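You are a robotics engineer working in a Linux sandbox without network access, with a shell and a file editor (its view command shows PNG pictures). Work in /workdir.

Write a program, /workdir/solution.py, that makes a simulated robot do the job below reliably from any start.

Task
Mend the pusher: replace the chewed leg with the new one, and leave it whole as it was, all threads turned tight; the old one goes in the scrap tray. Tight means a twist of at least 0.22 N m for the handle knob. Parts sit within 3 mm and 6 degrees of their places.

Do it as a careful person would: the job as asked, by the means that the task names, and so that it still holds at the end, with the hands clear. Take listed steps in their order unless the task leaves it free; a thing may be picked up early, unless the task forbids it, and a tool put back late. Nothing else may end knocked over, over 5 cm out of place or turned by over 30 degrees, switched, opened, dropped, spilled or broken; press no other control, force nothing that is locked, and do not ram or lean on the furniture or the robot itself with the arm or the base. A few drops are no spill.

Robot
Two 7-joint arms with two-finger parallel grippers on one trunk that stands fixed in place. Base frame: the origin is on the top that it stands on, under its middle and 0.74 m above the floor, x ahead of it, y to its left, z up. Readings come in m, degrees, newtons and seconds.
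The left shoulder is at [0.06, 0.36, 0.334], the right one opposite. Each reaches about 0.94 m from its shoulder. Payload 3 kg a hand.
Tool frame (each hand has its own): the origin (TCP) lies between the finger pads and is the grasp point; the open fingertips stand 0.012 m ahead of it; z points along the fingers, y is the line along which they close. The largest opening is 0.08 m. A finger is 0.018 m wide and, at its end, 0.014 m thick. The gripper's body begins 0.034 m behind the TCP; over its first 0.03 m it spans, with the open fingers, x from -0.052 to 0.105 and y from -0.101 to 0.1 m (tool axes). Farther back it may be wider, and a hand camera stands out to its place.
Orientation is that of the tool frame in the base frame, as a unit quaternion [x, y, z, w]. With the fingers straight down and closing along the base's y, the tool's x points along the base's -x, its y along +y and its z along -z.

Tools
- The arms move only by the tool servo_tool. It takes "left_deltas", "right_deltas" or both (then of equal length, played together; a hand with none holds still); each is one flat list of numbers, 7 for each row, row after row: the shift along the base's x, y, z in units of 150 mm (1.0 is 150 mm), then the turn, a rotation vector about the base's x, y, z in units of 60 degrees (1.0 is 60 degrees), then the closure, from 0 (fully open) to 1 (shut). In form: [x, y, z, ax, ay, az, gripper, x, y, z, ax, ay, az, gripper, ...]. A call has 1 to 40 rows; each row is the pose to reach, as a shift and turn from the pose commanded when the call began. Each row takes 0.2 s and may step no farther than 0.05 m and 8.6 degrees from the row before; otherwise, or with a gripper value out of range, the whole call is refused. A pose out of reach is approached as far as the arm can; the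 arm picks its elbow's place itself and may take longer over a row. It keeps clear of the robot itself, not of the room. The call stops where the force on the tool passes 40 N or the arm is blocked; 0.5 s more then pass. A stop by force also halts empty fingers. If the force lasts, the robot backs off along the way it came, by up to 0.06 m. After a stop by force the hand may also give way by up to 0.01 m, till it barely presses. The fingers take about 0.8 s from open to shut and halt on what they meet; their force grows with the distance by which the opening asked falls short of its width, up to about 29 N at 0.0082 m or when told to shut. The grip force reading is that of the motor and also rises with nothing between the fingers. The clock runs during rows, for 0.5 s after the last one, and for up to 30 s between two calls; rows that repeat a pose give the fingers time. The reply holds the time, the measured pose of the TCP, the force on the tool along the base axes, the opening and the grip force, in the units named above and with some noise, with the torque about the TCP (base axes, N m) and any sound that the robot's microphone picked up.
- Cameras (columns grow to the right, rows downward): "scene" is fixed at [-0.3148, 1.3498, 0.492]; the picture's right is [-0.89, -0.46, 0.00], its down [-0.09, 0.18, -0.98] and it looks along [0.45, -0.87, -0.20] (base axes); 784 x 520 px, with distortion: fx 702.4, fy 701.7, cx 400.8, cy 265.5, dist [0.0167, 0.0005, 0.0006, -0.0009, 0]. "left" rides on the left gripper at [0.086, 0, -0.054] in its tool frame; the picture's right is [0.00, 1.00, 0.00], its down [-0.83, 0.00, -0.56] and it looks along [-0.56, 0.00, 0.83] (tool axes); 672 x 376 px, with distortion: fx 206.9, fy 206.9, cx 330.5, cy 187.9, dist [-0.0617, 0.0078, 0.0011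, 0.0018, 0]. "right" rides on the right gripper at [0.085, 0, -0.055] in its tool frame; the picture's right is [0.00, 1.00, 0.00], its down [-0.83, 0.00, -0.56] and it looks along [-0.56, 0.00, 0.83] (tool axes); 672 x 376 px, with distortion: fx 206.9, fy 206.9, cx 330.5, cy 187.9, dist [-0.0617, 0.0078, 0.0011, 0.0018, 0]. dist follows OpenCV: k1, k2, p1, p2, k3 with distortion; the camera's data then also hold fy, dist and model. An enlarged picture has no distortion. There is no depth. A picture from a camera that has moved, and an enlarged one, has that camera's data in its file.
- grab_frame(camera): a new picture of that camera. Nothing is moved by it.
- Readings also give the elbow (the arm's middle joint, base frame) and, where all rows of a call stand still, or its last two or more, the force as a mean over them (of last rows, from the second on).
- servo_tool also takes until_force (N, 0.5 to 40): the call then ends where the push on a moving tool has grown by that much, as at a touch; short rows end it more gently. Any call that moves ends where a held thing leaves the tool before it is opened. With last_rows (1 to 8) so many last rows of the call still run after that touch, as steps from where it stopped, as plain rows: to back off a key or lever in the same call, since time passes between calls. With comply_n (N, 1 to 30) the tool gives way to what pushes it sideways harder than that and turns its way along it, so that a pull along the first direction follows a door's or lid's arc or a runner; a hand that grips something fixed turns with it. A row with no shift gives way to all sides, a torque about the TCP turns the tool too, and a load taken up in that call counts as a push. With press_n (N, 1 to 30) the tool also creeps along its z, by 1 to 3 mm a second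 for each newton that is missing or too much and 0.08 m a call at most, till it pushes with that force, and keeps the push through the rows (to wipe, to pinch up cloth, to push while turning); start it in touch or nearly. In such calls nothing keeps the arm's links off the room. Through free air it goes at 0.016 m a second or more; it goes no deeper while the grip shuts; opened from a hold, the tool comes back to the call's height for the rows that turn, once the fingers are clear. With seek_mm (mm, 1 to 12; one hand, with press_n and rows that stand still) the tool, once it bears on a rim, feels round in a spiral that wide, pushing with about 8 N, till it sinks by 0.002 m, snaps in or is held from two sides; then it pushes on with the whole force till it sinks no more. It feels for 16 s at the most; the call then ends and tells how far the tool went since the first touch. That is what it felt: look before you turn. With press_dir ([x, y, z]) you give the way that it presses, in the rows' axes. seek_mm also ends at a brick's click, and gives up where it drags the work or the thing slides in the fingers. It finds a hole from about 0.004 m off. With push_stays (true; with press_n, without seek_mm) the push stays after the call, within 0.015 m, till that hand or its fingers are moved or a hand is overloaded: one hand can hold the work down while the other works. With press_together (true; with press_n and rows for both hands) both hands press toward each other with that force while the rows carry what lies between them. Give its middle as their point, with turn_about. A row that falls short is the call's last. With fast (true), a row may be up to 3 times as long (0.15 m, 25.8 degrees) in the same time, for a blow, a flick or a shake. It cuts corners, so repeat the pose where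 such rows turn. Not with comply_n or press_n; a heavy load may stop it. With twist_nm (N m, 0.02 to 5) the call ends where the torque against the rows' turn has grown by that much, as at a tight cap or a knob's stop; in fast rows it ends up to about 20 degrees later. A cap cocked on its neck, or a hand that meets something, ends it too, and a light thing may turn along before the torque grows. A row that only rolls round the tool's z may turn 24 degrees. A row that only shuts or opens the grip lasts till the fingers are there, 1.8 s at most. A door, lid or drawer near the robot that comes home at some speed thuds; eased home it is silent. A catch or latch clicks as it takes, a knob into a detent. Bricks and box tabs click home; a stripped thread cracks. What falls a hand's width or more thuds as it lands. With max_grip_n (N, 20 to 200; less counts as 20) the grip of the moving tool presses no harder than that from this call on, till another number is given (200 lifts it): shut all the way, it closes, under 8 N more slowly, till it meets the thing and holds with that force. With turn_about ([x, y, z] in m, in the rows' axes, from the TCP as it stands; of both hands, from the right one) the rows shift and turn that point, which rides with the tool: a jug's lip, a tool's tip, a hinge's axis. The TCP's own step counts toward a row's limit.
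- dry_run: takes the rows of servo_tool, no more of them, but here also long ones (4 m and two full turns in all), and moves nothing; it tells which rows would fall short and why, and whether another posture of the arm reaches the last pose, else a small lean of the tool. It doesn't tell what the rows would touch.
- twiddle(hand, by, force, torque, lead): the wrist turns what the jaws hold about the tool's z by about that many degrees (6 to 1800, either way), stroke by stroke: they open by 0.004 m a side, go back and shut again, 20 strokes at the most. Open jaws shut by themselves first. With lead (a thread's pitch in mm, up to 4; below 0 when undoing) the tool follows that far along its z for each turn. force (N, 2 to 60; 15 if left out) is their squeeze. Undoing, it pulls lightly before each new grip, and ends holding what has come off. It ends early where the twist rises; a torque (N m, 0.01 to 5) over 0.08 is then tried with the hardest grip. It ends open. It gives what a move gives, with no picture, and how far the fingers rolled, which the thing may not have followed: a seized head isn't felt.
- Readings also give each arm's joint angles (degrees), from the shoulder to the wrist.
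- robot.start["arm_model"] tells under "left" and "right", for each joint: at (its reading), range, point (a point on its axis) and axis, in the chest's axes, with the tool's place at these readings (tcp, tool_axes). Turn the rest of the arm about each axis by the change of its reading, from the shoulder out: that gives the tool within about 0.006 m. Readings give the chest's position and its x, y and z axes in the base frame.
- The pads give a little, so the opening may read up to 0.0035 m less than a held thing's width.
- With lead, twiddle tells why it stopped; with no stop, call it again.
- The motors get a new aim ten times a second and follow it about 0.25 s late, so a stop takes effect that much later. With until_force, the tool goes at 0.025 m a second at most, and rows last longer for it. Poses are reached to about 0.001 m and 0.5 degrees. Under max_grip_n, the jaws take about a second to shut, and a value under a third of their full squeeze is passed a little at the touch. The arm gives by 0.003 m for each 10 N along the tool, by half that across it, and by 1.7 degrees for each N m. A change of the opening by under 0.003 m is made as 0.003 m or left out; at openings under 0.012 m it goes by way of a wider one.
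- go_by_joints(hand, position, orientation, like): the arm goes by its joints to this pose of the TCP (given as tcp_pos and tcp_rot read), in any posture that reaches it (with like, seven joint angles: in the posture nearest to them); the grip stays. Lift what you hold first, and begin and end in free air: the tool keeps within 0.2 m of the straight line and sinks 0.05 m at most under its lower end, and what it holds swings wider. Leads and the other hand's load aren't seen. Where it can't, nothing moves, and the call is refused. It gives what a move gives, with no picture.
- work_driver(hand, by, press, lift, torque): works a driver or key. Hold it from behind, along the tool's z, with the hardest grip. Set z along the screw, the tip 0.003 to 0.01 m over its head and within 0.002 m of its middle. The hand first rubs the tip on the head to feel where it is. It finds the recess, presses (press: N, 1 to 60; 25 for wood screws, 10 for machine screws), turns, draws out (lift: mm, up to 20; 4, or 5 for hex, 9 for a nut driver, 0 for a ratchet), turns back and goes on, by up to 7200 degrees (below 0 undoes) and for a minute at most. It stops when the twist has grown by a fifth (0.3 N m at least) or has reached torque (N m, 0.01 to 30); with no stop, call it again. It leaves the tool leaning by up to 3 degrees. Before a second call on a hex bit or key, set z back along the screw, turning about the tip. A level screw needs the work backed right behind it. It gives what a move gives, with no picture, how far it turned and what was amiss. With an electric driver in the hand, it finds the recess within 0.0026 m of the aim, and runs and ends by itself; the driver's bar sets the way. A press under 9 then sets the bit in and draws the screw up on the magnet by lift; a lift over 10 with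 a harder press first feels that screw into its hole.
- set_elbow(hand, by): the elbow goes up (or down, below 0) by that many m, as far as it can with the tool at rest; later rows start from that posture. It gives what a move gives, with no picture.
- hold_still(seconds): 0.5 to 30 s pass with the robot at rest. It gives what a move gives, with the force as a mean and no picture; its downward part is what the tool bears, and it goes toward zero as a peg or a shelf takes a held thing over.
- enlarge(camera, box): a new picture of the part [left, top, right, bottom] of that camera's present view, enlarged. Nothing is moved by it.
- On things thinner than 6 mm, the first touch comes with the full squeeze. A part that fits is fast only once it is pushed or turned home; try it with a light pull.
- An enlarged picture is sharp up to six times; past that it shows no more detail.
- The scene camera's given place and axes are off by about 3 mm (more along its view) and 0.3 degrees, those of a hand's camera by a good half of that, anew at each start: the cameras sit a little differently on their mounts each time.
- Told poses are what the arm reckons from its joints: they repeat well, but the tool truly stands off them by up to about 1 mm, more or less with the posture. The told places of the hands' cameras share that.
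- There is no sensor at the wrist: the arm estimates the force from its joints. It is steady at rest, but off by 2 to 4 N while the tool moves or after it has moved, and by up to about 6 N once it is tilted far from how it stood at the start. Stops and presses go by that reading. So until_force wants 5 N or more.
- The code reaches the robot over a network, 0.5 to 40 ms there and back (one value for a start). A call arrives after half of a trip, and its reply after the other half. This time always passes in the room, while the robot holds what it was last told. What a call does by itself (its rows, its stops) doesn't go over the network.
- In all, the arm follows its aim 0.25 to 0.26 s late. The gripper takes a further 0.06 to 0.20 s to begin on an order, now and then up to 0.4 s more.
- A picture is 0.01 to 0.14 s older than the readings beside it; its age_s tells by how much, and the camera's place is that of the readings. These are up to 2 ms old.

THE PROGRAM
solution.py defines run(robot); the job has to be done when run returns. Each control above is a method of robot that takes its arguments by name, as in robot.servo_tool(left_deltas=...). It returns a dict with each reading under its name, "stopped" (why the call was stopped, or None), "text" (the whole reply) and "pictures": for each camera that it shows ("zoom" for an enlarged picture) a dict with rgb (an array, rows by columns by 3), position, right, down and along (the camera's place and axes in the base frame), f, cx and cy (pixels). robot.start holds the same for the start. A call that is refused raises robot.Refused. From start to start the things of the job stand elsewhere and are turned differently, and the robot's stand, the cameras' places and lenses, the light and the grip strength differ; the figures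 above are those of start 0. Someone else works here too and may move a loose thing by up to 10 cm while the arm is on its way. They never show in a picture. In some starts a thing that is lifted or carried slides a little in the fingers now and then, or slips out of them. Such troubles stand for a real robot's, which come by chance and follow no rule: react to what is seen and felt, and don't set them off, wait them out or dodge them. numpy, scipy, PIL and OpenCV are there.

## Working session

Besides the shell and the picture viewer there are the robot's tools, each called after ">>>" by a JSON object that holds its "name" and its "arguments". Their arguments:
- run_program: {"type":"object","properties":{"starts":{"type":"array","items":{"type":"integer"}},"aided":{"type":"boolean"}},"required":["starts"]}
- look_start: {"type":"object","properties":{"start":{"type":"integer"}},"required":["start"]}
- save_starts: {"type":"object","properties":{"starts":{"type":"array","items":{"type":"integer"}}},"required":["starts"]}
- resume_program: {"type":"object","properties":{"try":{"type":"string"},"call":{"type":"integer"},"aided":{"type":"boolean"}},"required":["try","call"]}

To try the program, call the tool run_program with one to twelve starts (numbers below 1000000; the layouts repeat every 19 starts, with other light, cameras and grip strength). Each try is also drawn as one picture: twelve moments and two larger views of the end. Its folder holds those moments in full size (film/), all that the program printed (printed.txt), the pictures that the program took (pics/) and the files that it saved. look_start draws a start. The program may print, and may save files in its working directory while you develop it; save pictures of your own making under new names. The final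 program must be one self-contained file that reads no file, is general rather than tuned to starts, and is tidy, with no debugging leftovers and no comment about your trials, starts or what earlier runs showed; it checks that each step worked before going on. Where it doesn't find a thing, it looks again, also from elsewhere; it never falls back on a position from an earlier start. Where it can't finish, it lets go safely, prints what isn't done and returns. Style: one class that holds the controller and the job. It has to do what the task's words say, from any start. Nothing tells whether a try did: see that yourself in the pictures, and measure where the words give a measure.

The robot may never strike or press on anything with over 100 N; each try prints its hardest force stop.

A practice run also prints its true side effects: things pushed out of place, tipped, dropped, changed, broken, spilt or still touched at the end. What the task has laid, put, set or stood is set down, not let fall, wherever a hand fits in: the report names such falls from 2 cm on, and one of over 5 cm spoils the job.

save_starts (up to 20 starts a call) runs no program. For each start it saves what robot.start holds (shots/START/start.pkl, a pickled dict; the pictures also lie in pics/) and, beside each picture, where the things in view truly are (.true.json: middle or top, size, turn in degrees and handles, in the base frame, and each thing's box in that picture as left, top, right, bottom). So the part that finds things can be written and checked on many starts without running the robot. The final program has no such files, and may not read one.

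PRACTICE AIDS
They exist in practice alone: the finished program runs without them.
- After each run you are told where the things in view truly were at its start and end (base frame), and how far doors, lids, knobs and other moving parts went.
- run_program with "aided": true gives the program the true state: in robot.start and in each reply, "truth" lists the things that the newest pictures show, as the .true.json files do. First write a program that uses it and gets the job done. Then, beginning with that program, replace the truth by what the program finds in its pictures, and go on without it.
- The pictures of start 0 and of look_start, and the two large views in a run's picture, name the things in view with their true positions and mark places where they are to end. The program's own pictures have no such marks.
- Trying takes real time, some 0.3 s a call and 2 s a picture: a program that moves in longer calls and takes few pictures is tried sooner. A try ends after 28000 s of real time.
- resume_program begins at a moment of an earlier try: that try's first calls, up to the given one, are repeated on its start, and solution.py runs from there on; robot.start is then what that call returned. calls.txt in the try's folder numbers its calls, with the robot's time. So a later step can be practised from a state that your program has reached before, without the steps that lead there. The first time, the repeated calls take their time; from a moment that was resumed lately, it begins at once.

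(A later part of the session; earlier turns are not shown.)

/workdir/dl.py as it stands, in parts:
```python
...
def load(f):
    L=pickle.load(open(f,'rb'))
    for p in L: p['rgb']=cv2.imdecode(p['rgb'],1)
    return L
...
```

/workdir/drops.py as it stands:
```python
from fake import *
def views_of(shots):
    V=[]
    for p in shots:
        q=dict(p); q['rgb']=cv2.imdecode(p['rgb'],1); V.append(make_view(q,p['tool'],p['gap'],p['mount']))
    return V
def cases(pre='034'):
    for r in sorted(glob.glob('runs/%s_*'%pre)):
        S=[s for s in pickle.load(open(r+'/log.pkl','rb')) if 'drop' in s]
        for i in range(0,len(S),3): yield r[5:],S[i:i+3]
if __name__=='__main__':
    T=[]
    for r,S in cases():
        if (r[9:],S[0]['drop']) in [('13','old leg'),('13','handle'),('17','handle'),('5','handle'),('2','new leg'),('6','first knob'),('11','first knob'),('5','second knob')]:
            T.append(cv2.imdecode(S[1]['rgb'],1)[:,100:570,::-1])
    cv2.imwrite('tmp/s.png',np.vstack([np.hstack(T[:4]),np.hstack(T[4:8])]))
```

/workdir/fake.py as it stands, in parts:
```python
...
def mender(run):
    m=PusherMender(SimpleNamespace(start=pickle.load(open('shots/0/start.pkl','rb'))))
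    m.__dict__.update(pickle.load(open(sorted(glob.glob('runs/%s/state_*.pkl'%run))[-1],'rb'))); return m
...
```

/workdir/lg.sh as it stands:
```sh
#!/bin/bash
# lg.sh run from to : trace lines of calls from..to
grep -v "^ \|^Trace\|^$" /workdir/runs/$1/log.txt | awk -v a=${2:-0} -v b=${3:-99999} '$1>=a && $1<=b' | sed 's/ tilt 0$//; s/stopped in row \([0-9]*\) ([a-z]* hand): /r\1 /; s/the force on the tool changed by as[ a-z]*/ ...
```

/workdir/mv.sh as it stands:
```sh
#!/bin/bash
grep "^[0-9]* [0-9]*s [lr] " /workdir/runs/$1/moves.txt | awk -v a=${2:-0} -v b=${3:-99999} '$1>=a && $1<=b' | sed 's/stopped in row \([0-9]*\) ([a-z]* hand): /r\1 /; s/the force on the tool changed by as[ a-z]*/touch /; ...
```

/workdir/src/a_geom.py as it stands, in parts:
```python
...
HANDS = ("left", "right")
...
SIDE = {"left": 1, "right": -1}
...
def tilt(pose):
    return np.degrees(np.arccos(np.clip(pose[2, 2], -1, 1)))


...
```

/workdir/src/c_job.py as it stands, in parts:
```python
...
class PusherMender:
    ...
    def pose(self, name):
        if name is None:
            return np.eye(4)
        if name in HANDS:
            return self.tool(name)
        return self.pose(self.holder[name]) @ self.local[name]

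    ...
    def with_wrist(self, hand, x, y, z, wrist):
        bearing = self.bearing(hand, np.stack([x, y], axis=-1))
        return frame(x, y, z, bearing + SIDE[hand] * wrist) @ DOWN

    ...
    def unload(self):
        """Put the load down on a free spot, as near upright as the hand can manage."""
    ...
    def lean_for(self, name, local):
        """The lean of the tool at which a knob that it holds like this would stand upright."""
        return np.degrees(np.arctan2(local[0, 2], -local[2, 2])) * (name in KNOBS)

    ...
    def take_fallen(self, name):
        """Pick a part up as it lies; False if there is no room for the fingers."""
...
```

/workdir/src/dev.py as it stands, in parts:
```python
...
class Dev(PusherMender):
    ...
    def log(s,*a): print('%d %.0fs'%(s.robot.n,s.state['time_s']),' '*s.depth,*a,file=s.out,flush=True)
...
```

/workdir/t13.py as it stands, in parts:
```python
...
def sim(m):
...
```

>>> {"name": "run_program", "arguments": {"starts": [2,5,6,8,11,12,13,17,10,16], "aided": true}}

```text
start 2: the program ran to its end; ended at 1527 s after 913 calls; force stops 1, the hardest at 40 N; side effects: none; picture: runs/035_start2/film.png
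truly, at the start (base frame, m): pusher sole middle [0.226, 0.037, 0.039], turned -34.0 degrees; leg middle [0.219, -0.221, 0.022], turned -13.0 degrees; leg middle [0.236, 0.052, 0.022], turned 146.0 degrees; pusher handle middle [0.226, 0.037, 0.092], turned -34.0 degrees; handle knob middle [0.146, 0.092, 0.076], turned -34.0 degrees; handle knob middle [0.308, -0.018, 0.076], turned -34.0 degrees; chewed leg middle [0.216, 0.023, 0.022], turned -34.0 degrees; scrap top [0.405, -0.17, 0.004], turned -90.0 degrees; pusher leaflet middle [0.571, 0.06, 0.133], turned -89.0 degrees; scrap tray middle [0.405, -0.17, 0.015], turned -90.0 degrees; clamp knob middle [0.4, 0.402, 0.013], turned -70.0 degrees; clamp knob middle [0.4, 0.477, 0.013], turned -90.0 degrees; feather middle [0.308, 0.418, 0.008], turned -90.0 degrees; feather middle [0.309, 0.466, 0.008], turned -93.0 degrees; spacer middle [0.395, 0.545, 0.014], turned -90.0 degrees; feather middle [0.225, 0.417, 0.008], turned -88.0 degrees
truly, at the end (base frame, m): pusher sole middle [0.226, 0.038, 0.039], turned -31.0 degrees; leg middle [0.219, -0.221, 0.022], turned -13.0 degrees; leg middle [0.235, 0.054, 0.022], turned 149.0 degrees; riser middle [0.53, -0.312, 0.013], turned -128.0 degrees; pusher handle middle [0.36, 0.16, 0.038], turned -48.0 degrees; handle knob middle [0.28, 0.12, 0.013], turned -111.0 degrees; handle knob middle [0.359, 0.08, 0.013], turned -137.0 degrees; chewed leg middle [0.221, -0.097, 0.019], turned 170.0 degrees; scrap top [0.37, -0.166, 0.004], turned -77.0 degrees; feather middle [0.308, 0.605, 0.008], turned -88.0 degrees; feather middle [0.226, 0.607, 0.008], turned -93.0 degrees; feather board leaflet middle [0.594, 0.77, 0.133], turned -90.0 degrees; spacer middle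 [0.395, 0.605, 0.014], turned -90.0 degrees
Trying to take the handle off: the handle slipped out of the fingers
Trying to take the riser off: the riser slipped out of the fingers
Trying to put the old leg in the scrap tray: the old leg slipped out of the fingers
Trying to put the old leg in the scrap tray: the old leg can't be stood up
Trying to put the old leg in the scrap tray: the old leg can't be stood up
Trying to put the old leg in the scrap tray: the old leg is nowhere to be seen
Trying to put the old leg in the scrap tray: the fingers missed the old leg
Trying to put the old leg in the scrap tray: the old leg is nowhere to be seen
Trying to put the old leg in the scrap tray: the old leg is nowhere to be seen
Trying to put the old leg in the scrap tray: the fingers landed on the old leg
Not done: put the old leg in the scrap tray, fit the new leg, fit the riser, fit the handle, fit the second knob, fit the first knob, put the pusher back in its place

start 5: the program ran to its end; ended at 1272 s after 748 calls; force stops 0; side effects: none; picture: runs/035_start5/film.png
truly, at the start (base frame, m): pusher sole middle [0.317, 0.103, 0.039], turned -161.0 degrees; leg middle [0.171, -0.181, 0.022], turned -176.0 degrees; riser middle [0.317, 0.103, 0.041], turned -161.0 degrees; pusher handle middle [0.317, 0.103, 0.092], turned -161.0 degrees; handle knob middle [0.409, 0.135, 0.076], turned -161.0 degrees; handle knob middle [0.224, 0.071, 0.076], turned -161.0 degrees; chewed leg middle [0.311, 0.12, 0.022], turned -161.0 degrees; scrap top [0.455, -0.17, 0.004], turned -90.0 degrees; clamp knob middle [0.45, 0.402, 0.013], turned -70.0 degrees; pusher leaflet middle [0.614, 0.093, 0.133], turned -89.0 degrees; clamp knob middle [0.45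, 0.477, 0.013], turned -90.0 degrees; spacer middle [0.445, 0.545, 0.014], turned -90.0 degrees; feather middle [0.358, 0.418, 0.008], turned -90.0 degrees; scrap tray middle [0.455, -0.17, 0.015], turned -90.0 degrees; spacer middle [0.445, 0.605, 0.014], turned -90.0 degrees
truly, at the end (base frame, m): pusher sole middle [0.277, 0.149, 0.039], turned -121.0 degrees; leg middle [0.171, -0.181, 0.022], turned -176.0 degrees; leg middle [0.292, 0.14, 0.022], turned 59.0 degrees; riser middle [0.541, -0.34, 0.013], turned -151.0 degrees; pusher handle middle [0.42, 0.241, 0.038], turned -76.0 degrees; handle knob middle [0.339, -0.059, 0.013], turned 94.0 degrees; handle knob middle [0.308, -0.01, 0.013], turned 146.0 degrees; chewed leg middle [0.284, -0.116, 0.012], turned 134.0 degrees; scrap top [0.455, -0.17, 0.004], turned -90.0 degrees; feather middle [0.276, 0.607, 0.008], turned -93.0 degrees; feather middle [0.358, 0.605, 0.008], turned -88.0 degrees
Trying to take the second knob off: the second knob slipped out of the fingers
Trying to put the old leg in the scrap tray: the old leg slipped out of the fingers
Trying to put the old leg in the scrap tray: the old leg is nowhere to be seen
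Trying to put the old leg in the scrap tray: the old leg is nowhere to be seen
Trying to put the old leg in the scrap tray: the old leg is nowhere to be seen
Trying to put the old leg in the scrap tray: the old leg is nowhere to be seen
Trying to put the old leg in the scrap tray: the old leg is nowhere to be seen
Trying to put the old leg in the scrap tray: the old leg is nowhere to be seen
Trying to put the old leg in the scrap tray: the old leg is nowhere to be seen
Not done: put the old leg in the scrap tray, fit the new leg, fit the riser, fit the handle, fit the second knob, fit the first knob, put the pusher back in its place

start 6: the program ran to its end; ended at 998 s after 600 calls; force stops 0; side effects: none; picture: runs/035_start6/film.png
truly, at the start (base frame, m): pusher sole middle [0.425, 0.211, 0.039], turned -120.0 degrees; leg middle [0.307, -0.243, 0.022], turned -87.0 degrees; leg middle [0.44, 0.203, 0.022], turned 60.0 degrees; riser middle [0.425, 0.211, 0.041], turned -120.0 degrees; pusher handle middle [0.425, 0.211, 0.092], turned -120.0 degrees; handle knob middle [0.473, 0.296, 0.076], turned -120.0 degrees; handle knob middle [0.376, 0.126, 0.076], turned -120.0 degrees; chewed leg middle [0.41, 0.22, 0.022], turned -120.0 degrees; scrap top [0.455, -0.12, 0.004], turned -90.0 degrees; pusher leaflet middle [0.624, 0.095, 0.133], turned -89.0 degrees; clamp knob middle [0.45, 0.452, 0.013], turned -70.0 degrees; clamp knob middle [0.45, 0.527, 0.013], turned -90.0 degrees; feather middle [0.358, 0.468, 0.008], turned -90.0 degrees; feather middle [0.359, 0.516, 0.008], turned -93.0 degrees; scrap tray middle [0.455, -0.12, 0.015], turned -90.0 degrees; spacer middle [0.445, 0.595, 0.014], turned -90.0 degrees
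truly, at the end (base frame, m): pusher sole middle [0.424, 0.212, 0.039], turned -116.0 degrees; leg middle [0.345, -0.245, 0.022], turned -88.0 degrees; leg middle [0.44, 0.204, 0.022], turned 65.0 degrees; riser middle [0.339, 0.279, 0.013], turned -116.0 degrees; pusher handle middle [0.22, 0.141, 0.038], turned -101.0 degrees; handle knob middle [0.34, 0.001, 0.013], turned 136.0 degrees; handle knob middle [0.279, 0.118, 0.013], turned 167.0 degrees; chewed leg middle [0.457, -0.119, 0.026], turned -90.0 degrees; scrap top [0.455, -0.12, 0.004], turned -90.0 degrees; feather middle [0.276, 0.657, 0.008], turned -93.0 degrees; feather middle [0.358, 0.655, 0.008], turned -88.0 degrees; feather middle [0.275, 0.609, 0.008], turned -90.0 degrees; feather middle [0.359, 0.609, 0.008], turned -92.0 degrees; spacer middle [0.445, 0.655, 0.014], turned -90.0 degrees
Trying to put the old leg in the scrap tray: the old leg slipped out of the fingers
Trying to fit the new leg: the new leg slipped out of the fingers
Trying to fit the new leg: the left hand was stopped: None
Trying to fit the new leg: the new leg is nowhere to be seen
Trying to fit the new leg: the new leg is nowhere to be seen
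Trying to fit the new leg: the new leg is nowhere to be seen
Trying to fit the new leg: the new leg is nowhere to be seen
Trying to fit the new leg: the new leg is nowhere to be seen
Trying to fit the new leg: the new leg is nowhere to be seen
Not done: fit the new leg, fit the riser, fit the handle, fit the second knob, fit the first knob, put the pusher back in its place

start 8: the program ran to its end; ended at 1245 s after 775 calls; force stops 0; side effects: pb leg is still touched; picture: runs/035_start8/film.png
truly, at the start (base frame, m): pusher sole middle [0.336, 0.096, 0.039], turned -52.0 degrees; leg middle [0.275, -0.233, 0.022], turned -96.0 degrees; leg middle [0.35, 0.107, 0.022], turned 128.0 degrees; riser middle [0.336, 0.096, 0.041], turned -52.0 degrees; pusher handle middle [0.336, 0.096, 0.092], turned -52.0 degrees; handle knob middle [0.275, 0.172, 0.076], turned -52.0 degrees; handle knob middle [0.397, 0.019, 0.076], turned -52.0 degrees; chewed leg middle [0.322, 0.085, 0.022], turned -52.0 degrees; scrap top [0.405, -0.22, 0.004], turned -90.0 degrees; pusher leaflet middle [0.566, 0.002, 0.133], turned -88.0 degrees; clamp knob middle [0.4, 0.352, 0.013], turned -70.0 degrees; clamp knob middle [0.4, 0.427, 0.013], turned -90.0 degrees; scrap tray middle [0.405, -0.22, 0.015], turned -90.0 degrees; feather middle [0.308, 0.368, 0.008], turned -90.0 degrees; spacer middle [0.395, 0.495, 0.014], turned -90.0 degrees; feather middle [0.309, 0.416, 0.008], turned -93.0 degrees
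truly, at the end (base frame, m): pusher sole middle [0.337, 0.096, 0.039], turned -49.0 degrees; leg middle [0.298, 0.801, 0.391], turned -162.0 degrees; leg middle [0.35, 0.108, 0.022], turned 131.0 degrees; riser middle [0.22, 0.04, 0.013], turned -72.0 degrees; pusher handle middle [0.501, -0.36, 0.038], turned -123.0 degrees; handle knob middle [0.34, 0.24, 0.013], turned -126.0 degrees; handle knob middle [0.34, 0.025, 0.016], turned -85.0 degrees; chewed leg middle [0.408, -0.219, 0.026], turned -90.0 degrees; scrap top [0.405, -0.22, 0.004], turned -90.0 degrees; feather board leaflet middle [0.594, 0.72, 0.133], turned -90.0 degrees
Trying to take the riser off: the riser slipped out of the fingers
Trying to fit the new leg: the new leg slipped out of the fingers
Trying to fit the new leg: the fingers landed on the new leg
Trying to fit the new leg: the new leg can't be stood up
Trying to fit the new leg: the right hand has no way to [ 0.28 -0.79  0.4 ]
Trying to fit the new leg: the right hand has no way to [0.3  0.   0.21]
Trying to fit the new leg: the right hand has no way to [ 0.28 -0.79  0.4 ]
Trying to fit the new leg: the right hand has no way to [ 0.28 -0.79  0.4 ]
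Trying to fit the new leg: the right hand has no way to [ 0.28 -0.79  0.4 ]
Trying to take the hands clear: the right hand has no way to [ 0.28 -0.79  0.4 ]
Not done: fit the new leg, fit the riser, fit the handle, fit the second knob, fit the first knob, put the pusher back in its place

start 11: the program ran to its end; ended at 1785 s after 888 calls; force stops 0; side effects: none; picture: runs/035_start11/film.png
truly, at the start (base frame, m): pusher sole middle [0.217, 0.07, 0.039], turned -164.0 degrees; leg middle [0.23, -0.182, 0.022], turned -37.0 degrees; leg middle [0.222, 0.053, 0.022], turned 16.0 degrees; riser middle [0.217, 0.07, 0.041], turned -164.0 degrees; pusher handle middle [0.217, 0.07, 0.092], turned -164.0 degrees; handle knob middle [0.311, 0.096, 0.076], turned -164.0 degrees; handle knob middle [0.122, 0.043, 0.076], turned -164.0 degrees; chewed leg middle [0.213, 0.087, 0.022], turned -164.0 degrees; scrap top [0.405, -0.17, 0.004], turned -90.0 degrees; clamp knob middle [0.4, 0.402, 0.013], turned -70.0 degrees; clamp knob middle [0.4, 0.477, 0.013], turned -90.0 degrees; pusher leaflet middle [0.568, 0.023, 0.133], turned -92.0 degrees; spacer middle [0.395, 0.545, 0.014], turned -90.0 degrees; feather middle [0.308, 0.418, 0.008], turned -90.0 degrees; feather middle [0.309, 0.466, 0.008], turned -93.0 degrees; spacer middle [0.395, 0.605, 0.014], turned -90.0 degrees
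truly, at the end (base frame, m): pusher sole middle [0.339, 0.068, 0.039], turned -132.0 degrees; leg middle [0.23, -0.182, 0.022], turned -37.0 degrees; leg middle [0.353, 0.056, 0.022], turned 48.0 degrees; riser middle [0.339, 0.068, 0.041], turned -132.0 degrees; pusher handle middle [0.339, 0.068, 0.092], turned -132.0 degrees; handle knob middle [0.235, 0.053, 0.016], turned 155.0 degrees; handle knob middle [0.273, -0.005, 0.076], turned -132.0 degrees; chewed leg middle [0.327, 0.08, 0.022], turned -132.0 degrees; scrap top [0.405, -0.17, 0.004], turned -90.0 degrees; feather middle [0.308, 0.605, 0.008], turned -88.0 degrees; feather middle [0.226, 0.607, 0.008], turned -93.0 degrees; feather board leaflet middle [0.594, 0.77, 0.133], turned -90.0 degrees; spacer middle [0.395, 0.605, 0.014], turned -90.0 degrees
Trying to take the first knob off: the first knob slipped out of the fingers
Trying to take the first knob off: the fingers missed the first knob
Trying to take the first knob off: the first knob can't be stood up
Trying to take the first knob off: the right hand was stopped: None
Trying to take the first knob off: the first knob can't be stood up
Trying to take the first knob off: the right hand was stopped: None
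Trying to take the first knob off: the first knob can't be stood up
Trying to take the first knob off: there is no room for the first knob
Not done: take the first knob off, take the second knob off, take the handle off, take the riser off, put the old leg in the scrap tray, fit the new leg, fit the riser, fit the handle, fit the second knob, fit the first knob, put the pusher back in its place

start 12: the program ran to its end; ended at 1072 s after 773 calls; force stops 0; side effects: none; picture: runs/035_start12/film.png
truly, at the start (base frame, m): pusher sole middle [0.253, 0.115, 0.039], turned -150.0 degrees; leg middle [0.283, -0.266, 0.022], turned 170.0 degrees; leg middle [0.262, 0.1, 0.022], turned 30.0 degrees; riser middle [0.253, 0.115, 0.041], turned -150.0 degrees; pusher handle middle [0.253, 0.115, 0.092], turned -150.0 degrees; handle knob middle [0.337, 0.164, 0.076], turned -150.0 degrees; handle knob middle [0.168, 0.066, 0.076], turned -150.0 degrees; chewed leg middle [0.244, 0.131, 0.022], turned -150.0 degrees; scrap top [0.271, -0.133, 0.004], turned 4.0 degrees; pusher leaflet middle [0.545, -0.018, 0.133], turned -89.0 degrees; clamp knob middle [0.4, 0.427, 0.013], turned -90.0 degrees; spacer middle [0.395, 0.495, 0.014], turned -90.0 degrees; spacer middle [0.395, 0.555, 0.014], turned -90.0 degrees; clamp knob middle [0.4, 0.352, 0.013], turned -70.0 degrees; feather middle [0.308, 0.461, 0.008], turned -89.0 degrees; feather middle [0.309, 0.509, 0.008], turned -92.0 degrees
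truly, at the end (base frame, m): pusher sole middle [0.26, 0.112, 0.039], turned -142.0 degrees; leg middle [0.249, 0.126, 0.022], turned -142.0 degrees; leg middle [0.271, 0.097, 0.022], turned 38.0 degrees; riser middle [0.26, 0.112, 0.041], turned -142.0 degrees; pusher handle middle [0.26, 0.112, 0.092], turned -142.0 degrees; handle knob middle [0.337, 0.173, 0.076], turned 99.0 degrees; handle knob middle [0.183, 0.052, 0.076], turned 78.0 degrees; chewed leg middle [0.269, -0.131, 0.026], turned -177.0 degrees; scrap top [0.271, -0.133, 0.004], turned 4.0 degrees; feather board leaflet middle [0.594, 0.72, 0.133], turned -90.0 degrees
Trying to take the handle off: the handle slipped out of the fingers
Trying to fit the riser: the riser slipped out of the fingers
Trying to fit the second knob: the fingers missed the second knob
The pusher is mended.

start 13: the program ran to its end; ended at 1450 s after 965 calls; force stops 0; side effects: none; picture: runs/035_start13/film.png
truly, at the start (base frame, m): pusher sole middle [0.363, 0.052, 0.039], turned -132.0 degrees; leg middle [0.129, -0.098, 0.022], turned 168.0 degrees; leg middle [0.377, 0.04, 0.022], turned 48.0 degrees; riser middle [0.363, 0.052, 0.041], turned -132.0 degrees; pusher handle middle [0.363, 0.052, 0.092], turned -132.0 degrees; handle knob middle [0.429, 0.124, 0.076], turned -132.0 degrees; handle knob middle [0.297, -0.022, 0.076], turned -132.0 degrees; chewed leg middle [0.35, 0.063, 0.022], turned -132.0 degrees; scrap top [0.32, -0.352, 0.004], turned 94.0 degrees; pusher leaflet middle [0.58, 0.022, 0.133], turned -90.0 degrees; scrap tray middle [0.32, -0.352, 0.015], turned 94.0 degrees; clamp knob middle [0.4, 0.352, 0.013], turned -70.0 degrees; clamp knob middle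 [0.4, 0.427, 0.013], turned -90.0 degrees
truly, at the end (base frame, m): pusher sole middle [0.368, 0.049, 0.039], turned -128.0 degrees; leg middle [0.354, 0.06, 0.022], turned -128.0 degrees; riser middle [0.368, 0.049, 0.041], turned -128.0 degrees; pusher handle middle [0.368, 0.049, 0.092], turned -128.0 degrees; handle knob middle [0.428, 0.127, 0.076], turned 115.0 degrees; handle knob middle [0.307, -0.028, 0.076], turned 94.0 degrees; chewed leg middle [0.323, -0.352, 0.026], turned -85.0 degrees; scrap top [0.32, -0.352, 0.004], turned 94.0 degrees
Trying to take the riser off: the riser slipped out of the fingers
Trying to take the riser off: the left hand was stopped: None
Trying to take the riser off: the riser is nowhere to be seen
Trying to fit the riser: the riser slipped out of the fingers
Trying to fit the handle: the handle slipped out of the fingers
Trying to fit the handle: the left hand has no way to [0.27 0.14 0.3 ]
Trying to fit the first knob: the first knob is not where it was
The pusher is mended.

start 17: the program ran to its end; ended at 1108 s after 754 calls; force stops 0; side effects: none; picture: runs/035_start17/film.png
truly, at the start (base frame, m): pusher sole middle [0.238, 0.134, 0.039], turned -156.0 degrees; leg middle [0.33, -0.374, 0.022], turned -137.0 degrees; leg middle [0.245, 0.118, 0.022], turned 24.0 degrees; riser middle [0.238, 0.134, 0.041], turned -156.0 degrees; pusher handle middle [0.238, 0.134, 0.092], turned -156.0 degrees; handle knob middle [0.327, 0.173, 0.076], turned -156.0 degrees; handle knob middle [0.147, 0.095, 0.076], turned -156.0 degrees; chewed leg middle [0.231, 0.151, 0.022], turned -156.0 degrees; scrap top [0.321, -0.128, 0.004], turned -19.0 degrees; pusher leaflet middle [0.595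, -0.046, 0.133], turned -87.0 degrees; spacer middle [0.445, 0.505, 0.014], turned -90.0 degrees; spacer middle [0.445, 0.445, 0.014], turned -90.0 degrees; clamp knob middle [0.45, 0.377, 0.013], turned -90.0 degrees; feather middle [0.359, 0.459, 0.008], turned -92.0 degrees; feather middle [0.358, 0.505, 0.008], turned -88.0 degrees; feather middle [0.358, 0.411, 0.008], turned -89.0 degrees
truly, at the end (base frame, m): pusher sole middle [0.237, 0.136, 0.039], turned -153.0 degrees; leg middle [0.229, 0.152, 0.022], turned -154.0 degrees; leg middle [0.245, 0.12, 0.022], turned 26.0 degrees; riser middle [0.238, 0.136, 0.041], turned -153.0 degrees; pusher handle middle [0.237, 0.137, 0.092], turned -154.0 degrees; handle knob middle [0.326, 0.181, 0.076], turned 32.0 degrees; handle knob middle [0.15, 0.093, 0.076], turned 9.0 degrees; chewed leg middle [0.321, -0.126, 0.026], turned 161.0 degrees; scrap top [0.321, -0.128, 0.004], turned -19.0 degrees
Trying to take the riser off: the riser slipped out of the fingers
Trying to fit the new leg: the new leg slipped out of the fingers
Trying to fit the second knob: the fingers missed the second knob
Trying to fit the first knob: the first knob slipped out of the fingers
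The pusher is mended.

start 10: the program ran to its end; ended at 1538 s after 857 calls; force stops 0; side effects: pb leg worn was dropped, not set down; picture: runs/035_start10/film.png
truly, at the start (base frame, m): pusher sole middle [0.227, 0.073, 0.039], turned -117.0 degrees; leg middle [0.193, -0.094, 0.022], turned 173.0 degrees; leg middle [0.243, 0.065, 0.022], turned 63.0 degrees; riser middle [0.227, 0.073, 0.041], turned -117.0 degrees; pusher handle middle [0.227, 0.073, 0.092], turned -117.0 degrees; handle knob middle [0.272, 0.16, 0.076], turned -117.0 degrees; handle knob middle [0.182, -0.015, 0.076], turned -117.0 degrees; chewed leg middle [0.212, 0.081, 0.022], turned -117.0 degrees; scrap top [0.301, -0.27, 0.004], turned -166.0 degrees; pusher leaflet middle [0.562, 0.125, 0.133], turned -94.0 degrees; scrap tray middle [0.301, -0.27, 0.015], turned -166.0 degrees; clamp knob middle [0.45, 0.402, 0.013], turned -70.0 degrees; clamp knob middle [0.45, 0.477, 0.013], turned -90.0 degrees; feather middle [0.358, 0.418, 0.008], turned -90.0 degrees; feather middle [0.359, 0.466, 0.008], turned -93.0 degrees
truly, at the end (base frame, m): pusher sole middle [0.226, 0.07, 0.039], turned -114.0 degrees; leg middle [0.479, -0.206, 0.022], turned -8.0 degrees; leg middle [0.243, 0.062, 0.022], turned 66.0 degrees; riser middle [0.36, -0.082, 0.013], turned -22.0 degrees; pusher handle middle [0.32, 0.24, 0.038], turned -24.0 degrees; handle knob middle [0.361, 0.139, 0.013], turned 166.0 degrees; handle knob middle [0.352, -0.002, 0.013], turned -56.0 degrees; chewed leg middle [0.472, -0.209, 0.065], turned 174.0 degrees; scrap top [0.3, -0.278, 0.004], turned -169.0 degrees; feather middle [0.276, 0.607, 0.008], turned -93.0 degrees;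 feather middle [0.358, 0.605, 0.008], turned -88.0 degrees
Trying to take the second knob off: the second knob slipped out of the fingers
Trying to take the second knob off: the second knob slipped out of the fingers
Trying to take the handle off: the handle slipped out of the fingers
Trying to take the riser off: the riser slipped out of the fingers
Trying to take the riser off: the riser slipped out of the fingers
Trying to put the old leg in the scrap tray: the old leg slipped out of the fingers
Trying to put the old leg in the scrap tray: the left hand was stopped: None
Trying to put the old leg in the scrap tray: the fingers landed on the old leg
Trying to put the old leg in the scrap tray: the fingers landed on the old leg
Trying to put the old leg in the scrap tray: the left hand was stopped: None
Trying to put the old leg in the scrap tray: the fingers landed on the old leg
Trying to put the old leg in the scrap tray: the old leg is nowhere to be seen
Trying to put the old leg in the scrap tray: the old leg is nowhere to be seen
Not done: put the old leg in the scrap tray, fit the new leg, fit the riser, fit the handle, fit the second knob, fit the first knob, put the pusher back in its place

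start 16: the program ran to its end; ended at 899 s after 532 calls; force stops 0; side effects: none; picture: runs/035_start16/film.png
truly, at the start (base frame, m): pusher sole middle [0.361, 0.12, 0.039], turned -96.0 degrees; leg middle [0.288, -0.356, 0.022], turned 55.0 degrees; leg middle [0.378, 0.118, 0.022], turned 84.0 degrees; riser middle [0.361, 0.12, 0.041], turned -96.0 degrees; pusher handle middle [0.361, 0.12, 0.092], turned -96.0 degrees; handle knob middle [0.37, 0.216, 0.076], turned -96.0 degrees; handle knob middle [0.351, 0.021, 0.076], turned -96.0 degrees; chewed leg middle [0.343, 0.122, 0.022], turned -96.0 degrees; pusher leaflet middle [0.559, -0.104, 0.133], turned -89.0 degrees; clamp knob middle [0.45, 0.377, 0.013], turned -90.0 degrees; spacer middle [0.445, 0.445, 0.014], turned -90.0 degrees; clamp knob middle [0.45, 0.302, 0.013], turned -70.0 degrees; spacer middle [0.445, 0.505, 0.014], turned -90.0 degrees; feather middle [0.359, 0.366, 0.008], turned -93.0 degrees; feather middle [0.358, 0.411, 0.008], turned -89.0 degrees; feather middle [0.358, 0.318, 0.008], turned -90.0 degrees
truly, at the end (base frame, m): pusher sole middle [0.359, 0.118, 0.039], turned -92.0 degrees; leg middle [0.288, -0.356, 0.022], turned 55.0 degrees; leg middle [0.377, 0.118, 0.022], turned 88.0 degrees; riser middle [0.359, 0.118, 0.041], turned -92.0 degrees; pusher handle middle [0.359, 0.118, 0.092], turned -92.0 degrees; handle knob middle [0.24, 0.1, 0.013], turned 37.0 degrees; handle knob middle [0.258, -0.022, 0.013], turned 32.0 degrees; chewed leg middle [0.342, 0.119, 0.022], turned -92.0 degrees; scrap top [0.271, -0.144, 0.004], turned 0.0 degrees; scrap tray middle [0.271, -0.144, 0.015], turned 0.0 degrees; pusher leaflet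 middle [0.559, -0.104, 0.133], turned -89.0 degrees; feather middle [0.275, 0.317, 0.008], turned -88.0 degrees; feather middle [0.358, 0.318, 0.008], turned -90.0 degrees; clamp knob middle [0.45, 0.302, 0.013], turned -70.0 degrees; feather middle [0.275, 0.365, 0.008], turned -91.0 degrees; feather middle [0.359, 0.366, 0.008], turned -93.0 degrees
Trying to take the second knob off: the second knob slipped out of the fingers
Trying to take the second knob off: the second knob slipped out of the fingers
Trying to take the second knob off: the left hand has no way to [ 0.26 -0.02  0.21]
Trying to take the second knob off: the left hand has no way to [0.28 0.79 0.4 ]
Trying to take the second knob off: the left hand has no way to [0.28 0.79 0.4 ]
Trying to take the second knob off: the left hand has no way to [0.28 0.79 0.4 ]
Trying to take the second knob off: the left hand has no way to [0.28 0.79 0.4 ]
Trying to take the second knob off: the left hand has no way to [0.28 0.79 0.4 ]
Trying to take the hands clear: the left hand has no way to [0.28 0.79 0.4 ]
Trying to take the hands clear: the left hand has no way to [0.28 0.79 0.4 ]
Trying to take the hands clear: the left hand has no way to [0.28 0.79 0.4 ]
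Trying to take the hands clear: the left hand has no way to [0.28 0.79 0.4 ]
Trying to take the hands clear: the left hand has no way to [0.28 0.79 0.4 ]
Trying to take the hands clear: the left hand has no way to [0.28 0.79 0.4 ]
Trying to take the hands clear: the left hand has no way to [0.28 0.79 0.4 ]
Trying to take the hands clear: the left hand has no way to [0.28 0.79 0.4 ]
Not done: take the second knob off, take the handle off, take the riser off, put the old leg in the scrap tray, fit the new leg, fit the riser, fit the handle, fit the second knob, fit the first knob, put the pusher back in its place
```

```bash
cd /workdir; cat > rl.sh <<'E'
#!/bin/bash
# rl.sh run from to : recovery-level trace
./lg.sh $1 ${2:-0} ${3:-99999} | grep -v "stroke\|fit \|< locate\|> hunt\|firm_turn\|> recover\|scars\|> peek\|> set_down\|> unload\|> retrieve\|> take_fallen\|touch \[" | sed 's/  */ /g; s/ q \[.*//; s/ z \(0\.[0-9][0-9][0-9]\)[0-9]*/ z\1/' | cut -c1-${W:-130}
E
chmod +x rl.sh; grep -n DROP runs/035_start*/log.txt | sed 's/runs.035_start//; s/.log.txt:[0-9]*//; s/  */ /g' | tr '\n' ';'; echo; ./rl.sh 035_start16 235 | head -70
```

```text
10:251 393s DROP second knob z 83;10:333 568s DROP handle z 86;10:370 621s DROP riser z 77;10:432 705s DROP old leg z 95;11:158 246s DROP first knob z 71;12:263 399s DROP handle z 84;12:392 560s DROP riser z 50;13:280 405s DROP riser z 85;13:540 842s DROP riser z 17;13:611 934s DROP handle z 94;16:249 392s DROP second knob z 25;17:283 436s DROP riser z 44;17:354 544s DROP new leg z 47;17:615 898s DROP first knob z 37;2:265 401s DROP handle z 43;2:313 477s DROP riser z 46;2:365 558s DROP old leg z 79;5:250 406s DROP second knob z 92;5:337 518s DROP old leg z 80;6:303 461s DROP old leg z 91;6:374 562s DROP new leg z 11;8:281 433s DROP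 riser z 30;8:352 536s DROP new leg z 41;
247 389s < choose second knob right cost 0.6 goal [0.26 0.02] 153
249 392s DROP second knob z 25
250 393s SETBACK the second knob slipped out of the fingers
262 409s located second knob True at [137. -37. 16.] yaw -111 tilt 88 err 1.1 1.8 0.3 0.1 tilt 90
262 409s < settled second knob 0.0
271 439s < close_in second knob None gap 0.0336 37.8 z0.017
273 441s < choose second knob left cost 0.7 goal [0.26 0. ] 66
277 450s < lower 0.0022 gap 0.0334 38.4 z0.019
288 464s located second knob True at [131. -79. 16.] yaw -21 tilt 85 err -0.3 0.2 1.5 -29.4 tilt 90
288 464s < settled second knob 0.0
294 489s < close_in second knob None gap 0.0334 38.2 z0.017
296 491s < choose second knob left cost 0.7 goal [0.26 0.02] -83
300 498s < lower 0.0016 gap 0.0334 38.2 z0.019
311 512s located second knob True at [107. -80. 16.] yaw -17 tilt 89 err -0.2 -0.2 1.4 35.4 tilt 90
311 512s < settled second knob 0.0
318 539s < close_in second knob None gap 0.0332 38.3 z0.016
320 541s < choose second knob left cost 0.6 goal [0.24 0. ] -140
324 548s < lower 0.0006 gap 0.0332 38.1 z0.019
335 563s located second knob True at [136. -98. 15.] yaw -43 tilt 80 err -1.0 -0.3 1.3 33.1 tilt 90
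335 563s < settled second knob 0.0
342 590s < close_in second knob None gap 0.0336 37.9 z0.016
344 591s < choose second knob left cost 0.7 goal [0.26 0.02] -105
348 597s < lower -0.0012 gap 0.0336 38.2 z0.016
359 612s located second knob True at [105. -85. 16.] yaw 171 tilt 91 err -0.1 -0.3 1.2 0.9 tilt 90
359 612s < settled second knob 0.0
365 636s < close_in second knob None gap 0.0332 37.7 z0.016
367 638s < choose second knob left cost 0.6 goal [0.26 0. ] 19
371 646s < lower 0.0006 gap 0.0332 38.4 z0.019
382 660s located second knob True at [136. -78. 16.] yaw -43 tilt 81 err -0.3 -0.4 2.2 29.8 tilt 90
382 660s < settled second knob 0.0
389 685s < close_in second knob None gap 0.0355 37.9 z0.016
390 685s stop: r5 the held thing left the tool; the comman [ 0.2818 -0.0176 0.0517] F [0.2, 0.0, 0.7] Tz 0.04
390 686s SETBACK the second knob slipped out of the fingers
402 699s located second knob True at [141. -74. 13.] yaw 97 tilt 176 err 0.9 0.9 -0.4 0.0 tilt 180
402 699s < settled second knob 0.0
409 721s < close_in second knob None gap 0.0321 38.0 z0.017
411 723s < choose second knob left cost 0.3 goal [ 0.26 -0.02] 95
416 740s < lower 0.0004 gap 0.0321 37.3 z0.020
427 755s located second knob True at [155. -88. 16.] yaw -37 tilt 76 err -2.1 -0.5 2.4 -3.7 tilt 90
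427 755s < settled second knob 0.0
434 782s < close_in second knob None gap 0.0353 37.6 z0.016
436 784s < choose second knob left cost 0.0 goal [ 0.26 -0.02] -130
440 794s < lower 0.0008 gap 0.0353 37.2 z0.022
451 808s located second knob True at [156. -95. 14.] yaw -79 tilt 62 err -1.4 -0.7 -0.6 -12.3 tilt 63
451 808s < settled second knob 0.0
458 833s < close_in second knob None gap 0.0344 37.9 z0.017
460 834s < choose second knob left cost 0.1 goal [ 0.26 -0.02] -111
464 846s < lower -0.0007 gap 0.0344 38.0 z0.020
467 848s dry: (row 19: joint 6, 7 at its end (1 is at the shoulder); short by 0.002 m and 6.0 degrees; another posture of the arm 
467 848s SETBACK the left hand has no way to [ 0.26 -0.02 0.21]
471 853s dry: (row 15: joint 5, 6 at its end (1 is at the shoulder); short by 0.023 m and 2.0 degrees; another posture of the arm 
471 853s SETBACK the left hand has no way to [0.28 0.79 0.4 ]
475 856s dry: (row 15: joint 5, 6 at its end (1 is at the shoulder); short by 0.012 m and 1.0 degrees; another posture of the arm 
475 856s SETBACK the left hand has no way to [0.28 0.79 0.4 ]
479 859s dry: (row 14: joint 5, 6 at its end (1 is at the shoulder); short by 0.036 m and 3.0 degrees; another posture of the arm 
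479 859s SETBACK the left hand has no way to [0.28 0.79 0.4 ]
483 862s dry: (row 14: joint 5, 6 at its end (1 is at the shoulder); short by 0.012 m and 1.0 degrees; another posture of the arm 
483 862s SETBACK the left hand has no way to [0.28 0.79 0.4 ]
487 865s dry: (row 14: joint 5, 6 at its end (1 is at the shoulder); short by 0.036 m and 2.0 degrees; another posture of the arm 
487 865s SETBACK the left hand has no way to [0.28 0.79 0.4 ]
490 868s dry: (row 14: joint 5, 6 at its end (1 is at the shoulder); short by 0.024 m and 1.0 degrees; another posture of the arm 
496 872s dry: (row 12: joint 5, 6 at its end (1 is at the shoulder); short by 0.024 m and 2.0 degrees; another posture of the arm 
502 876s dry: (row 12: joint 5, 6 at its end (1 is at the shoulder); short by 0.013 m and 1.0 degrees; another posture of the arm 
508 881s dry: (row 12: joint 5, 6 at its end (1 is at the shoulder); short by 0.012 m and 1.0 degrees; another posture of the arm 
514 885s dry: (row 12: joint 5, 6 at its end (1 is at the shoulder); short by 0.037 m and 3.0 degrees; another posture of the arm 
520 890s dry: (row 11: joint 5, 6 at its end (1 is at the shoulder); short by 0.024 m and 2.0 degrees; another posture of the arm 
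526 894s dry: (row 11: joint 5, 6 at its end (1 is at the shoulder); short by 0.037 m and 1.0 degrees; another posture of the arm 
532 899s dry: (row 9: joint 5, 6 at its end (1 is at the shoulder); short by 0.013 m and 1.0 degrees; another posture of the arm r
532 899s end cpu 154
```

```bash
cd /workdir && W=170 ./mv.sh 035_start16 263 281 | sed 's/ Tz [-0-9.]*//' ; echo; W=170 ./mv.sh 035_start16 452 472 | sed 's/ Tz [-0-9.]*//'; sed -n '263,280p' runs/035_start16/calls.txt | cut -c1-150; python - <<'E'
import pickle
s=pickle.load(open('/workdir/shots/0/start.pkl','rb'))
for h in ('left','right'): print(s['arm_model'][h]['range'], s['arm_model'][h]['at'])
E
```

```text
264 425s r n22 16.5s to [ 0.28 -0.79 0.4 ] 162.1 err [ 0.2 -0.8 -0.3] [-0.3 0.1 0. ] gap 0.016 F [1.6, 1.6, 1.4] q [ -5 -23 -51 123 -18 73 -30] {} 
267 433s l n32 7.5s to [ 0.3184 -0.0107 0.2 ] 65.4 err [-0. 0.4 -0.4] [-0. 0. 0.] gap 0.08 F [1.6, -1.5, -0.2] q [ 38 6 26 132 -28 66 -34] {} 
269 436s l n4 1.4s to [ 0.3184 -0.0107 0.0673] 65.4 err [ 0.4 0.5 -0.4] [ 0. 0. -0.1] gap 0.047 F [-0.2, -1.0, 1.2] q [ 63 22 -1 132 -31 50 -27] {} 
270 438s l n11 2.7s to [ 0.3184 -0.0107 0.0173] 65.4 err [0.2 0.1 0.5] [-0. 0.1 -0.1] gap 0.047 F [1.3, 0.0, 0.4] q [ 63 30 -1 130 -34 45 -24] {'until_force': 9} 
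271 439s l n1 1.2s to [ 0.3185 -0.0107 0.0172] 65.4 err [0.1 0.2 0.3] [-0. 0.1 -0. ] gap 0.0336 F [1.4, -0.6, 0.6] q [ 63 30 -1 130 -34 45 -24] {} 
272 441s l n5 1.5s to [ 0.3184 -0.0107 0.0523] 65.4 err [ 0.6 0.2 -0.1] [ 0. 0. -0.1] gap 0.0336 F [0.3, -1.4, -0.4] q [ 62 24 0 131 -32 48 -26] {} 
275 446s l n18 4.9s to [ 0.2757 -0.0091 0.0569] -30.1 err [-0.8 -0.3 0.1] [ 0.3 -0.1 0.2] gap 0.0336 F [0.5, -1.6, 0.8] q [ 71 16 -7 149 -135 32 -13] {} 
276 448s l n9 2.3s to [ 0.2757 -0.0091 0.0229] -30.1 err [-0.2 -0.1 0.1] [ 0.3 -0. 0.1] gap 0.0334 F [2.7, -1.4, 1.9] q [ 72 23 -7 147 -138 35 -8] {'until_force':
277 450s l n6 1.5s to [ 0.2757 -0.0091 0.0119] -30.1 err [ 4.9 0. -5.4] [-0.1 0.2 0.1] gap 0.0334 F [1.1, -1.3, 1.9] q [ 72 24 -7 146 -139 36 -6] {'until_force': 
278 451s l n1 1.1s to [ 0.2754 -0.009 0.0191] -30.3 err [-0.1 0. 0.1] [-0. 0. 0.] gap 0.0464 F [1.2, -1.6, 1.0] q [ 72 24 -7 146 -139 36 -6] {} 
279 452s l n2 1.0s to [ 0.2754 -0.009 0.0891] -30.3 err [ 0.2 -0.4 -0.4] [ 0. -0. 0.] gap 0.0464 F [2.3, -0.1, -1.2] q [ 72 10 -9 151 -132 30 -18] {} 
281 456s l n20 4.8s to [0.26 0. 0.21] -45.9 err [ 0.2 0.1 -0.2] [ 0. 0. -0.] gap 0.08 F [0.8, 0.2, 0.0] q [ 89 -13 -29 152 -10 40 -158] {} 

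454 826s l n25 17.4s to [ 0.2609 -0.0384 0.2 ] 75.9 err [ 0.7 0.2 -0.2] [0.1 0. 0. ] gap 0.08 F [0.4, -2.5, 0.1] q [ 95 8 -26 128 -14 70 -28] {} 
456 829s l n4 1.3s to [ 0.2609 -0.0384 0.067 ] 75.9 err [-0.6 -0.2 0.3] [ 0.1 0.1 -0. ] gap 0.047 F [-0.7, -1.6, 2.5] q [ 74 24 -5 129 -18 54 -21] {} 
457 831s l n10 2.6s to [ 0.2609 -0.0384 0.017 ] 75.9 err [-0.7 0.2 -0.3] [ 0.1 -0.1 0. ] gap 0.047 F [-0.4, -1.3, 4.3] q [ 73 31 -5 127 -19 49 -19] {'until_force'
458 833s l n1 1.4s to [ 0.2609 -0.0386 0.017 ] 75.9 err [-0.5 0.1 -0.4] [-0.2 -0.2 -0.1] gap 0.0344 F [-0.5, -0.9, 0.6] q [ 73 31 -5 127 -20 48 -19] {} 
459 834s l n5 1.6s to [ 0.2609 -0.0384 0.052 ] 75.9 err [0.3 0.2 0.5] [0.1 0. 0. ] gap 0.0344 F [-0.3, -1.0, 0.8] q [ 73 26 -4 128 -19 52 -20] {} 
462 842s l n32 7.6s to [ 0.2631 -0.0122 0.0616] 158.7 err [ 0.6 0.2 -0.3] [-0.1 -0.1 -0.1] gap 0.0344 F [1.2, -1.0, 0.0] q [118 29 -38 158 28 -17 36] {} 
463 844s l n9 2.3s to [ 0.2631 -0.0122 0.0276] 158.7 err [0.2 0. 0.1] [-0. -0.3 -0.1] gap 0.0344 F [-0.2, -1.2, 1.4] q [109 35 -30 156 25 -22 40] {'until_force': 
464 846s l n6 1.9s to [ 0.2631 -0.0122 0.0166] 158.7 err [-1.8 -0.5 -4. ] [-0.1 -0.1 -0.1] gap 0.0344 F [1.7, 0.1, 1.6] q [108 36 -29 155 24 -23 41] {'until_force
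465 847s l n1 1.0s to [ 0.2626 -0.0125 0.0209] 158.8 err [ 0. -0. 0.1] [-0. -0. -0.] gap 0.0475 F [1.9, -0.2, 0.9] q [108 36 -29 155 24 -23 41] {} 
466 848s l n2 1.0s to [ 0.2626 -0.0125 0.0909] 158.8 err [0. 0.7 0.2] [0.2 0.1 0.1] gap 0.0475 F [1.6, -1.1, 0.8] q [129 26 -48 159 34 -12 30] {} 
468 851s l n3 3.0s to [ 0.2627 -0.0123 0.2 ] 158.8 err [-0. 0.6 0.5] [0.1 0.1 0.3] gap 0.08 F [-0.2, 0.1, 0.9] q [ 87 8 -6 137 128 -31 -76] {} 
469 852s l n10 1.5s to [ 0.2628 -0.0122 0.1999] 158.7 err [-0.3 0.9 1.8] [ 0.1 -17.4 0.2] gap 0.08 F [1.2, 0.6, 0.5] q [ 90 11 -21 126 163 -33 -118] {} 
470 853s l n1 0.8s to [ 0.2634 -0.0115 0.2 ] 158.6 err [0.2 0.1 0.2] [ 0.4 -0.3 -0.2] gap 0.08 F [1.3, 0.3, 0.0] q [ 90 10 -21 127 163 -33 -117] {} 
472 854s l n1 1.0s to [ 0.2634 -0.0115 0.2 ] 158.6 err [ 0.4 -0. 0.3] [ 0.3 -0.2 -0.1] gap 0.08 F [1.4, 0.3, -0.1] q [ 90 10 -21 127 163 -33 -117] {} 
263 420.1 s dry_run
264 425.2 s servo_tool
265 425.4 s dry_run
266 425.8 s dry_run
267 432.7 s servo_tool
268 434.1 s go_by_joints
269 435.5 s servo_tool
270 438.2 s servo_tool
271 439.4 s servo_tool
272 440.9 s servo_tool
273 441.3 s dry_run
274 441.6 s dry_run
275 445.8 s servo_tool
276 448.1 s servo_tool
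277 449.6 s servo_tool
278 450.7 s servo_tool
279 451.7 s servo_tool
280 451.9 s dry_run
[[-164.0, 164.0], [-99.0, 99.0], [-164.0, 164.0], [6.0, 174.0], [-164.0, 164.0], [-33.0, 179.0], [-209.0, 119.0]] [7.89, -8.88, 7.61, 139.9, 1.51, 48.86, 14.38]
[[-164.0, 164.0], [-99.0, 99.0], [-164.0, 164.0], [6.0, 174.0], [-164.0, 164.0], [-33.0, 179.0], [-209.0, 119.0]] [14.04, 16.01, 3.03, 95.85, -0.86, 68.13, 17.26]
```

```bash
cd /workdir && cat > t14.py <<'E'
exec(open('t13.py').read().split("O={")[0])
r=sys.argv[1]; S=[s for s in pickle.load(open('runs/%s/log.pkl'%r,'rb')) if 'located' in s]
for s in S[:int(sys.argv[2])]:
    n,p,ok=s['located']; m=mender(r); P=s['poses']; m.nm=n; m.width=0; m.lost={n}; m.holder=dict.fromkeys(P); m.local=dict(P); m.local[n]=p; sim(m)
    m.aim={h:m.with_wrist(h,0.28,SIDE[h]*0.79,0.4,-45) for h in HANDS}; m.parked=set(HANDS)
    lean=lambda t:np.degrees(np.arcsin(t[2,0]))
    if m.take_fallen(n):
        t=m.aim[m.hand]; print(s['call'],m.hand,'tilt %.0f pick lean %.0f'%(tilt(p),lean(t)),'need %.0f'%m.lean_for(n,m.local[n]),m.local[n][:3,3],end=' ')
        m.unload(); print('-> lean %.0f tilt %.0f'%(lean(m.aim[m.hand]),tilt(m.pose(n))))
E
python t14.py 035_start16 9
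```

```text
262 left tilt 88 pick lean 30 need 118 [-0.017 -0.    -0.009] -> lean 45 tilt 73
288 left tilt 85 pick lean 30 need 115 [-0.018  0.    -0.007] -> lean 45 tilt 70
311 left tilt 89 pick lean 15 need 104 [-0.019  0.    -0.004] -> lean 45 tilt 59
335 left tilt 80 pick lean 45 need 125 [-0.016  0.    -0.011] -> lean 45 tilt 80
359 left tilt 91 pick lean 15 need 106 [-0.019 -0.    -0.004] -> lean 45 tilt 61
382 left tilt 81 pick lean 0 need 79 [-0.016 -0.009  0.003] -> lean 45 tilt 44
402 left tilt 176 pick lean -30 need 146 [-0.006 -0.    -0.007] -> lean 45 tilt 101
427 left tilt 76 pick lean -15 need 59 [-0.014 -0.009  0.008] -> lean 45 tilt 32
451 left tilt 62 pick lean 30 need -28 [ 0.008 -0.008  0.015] -> lean -28 tilt 26
```

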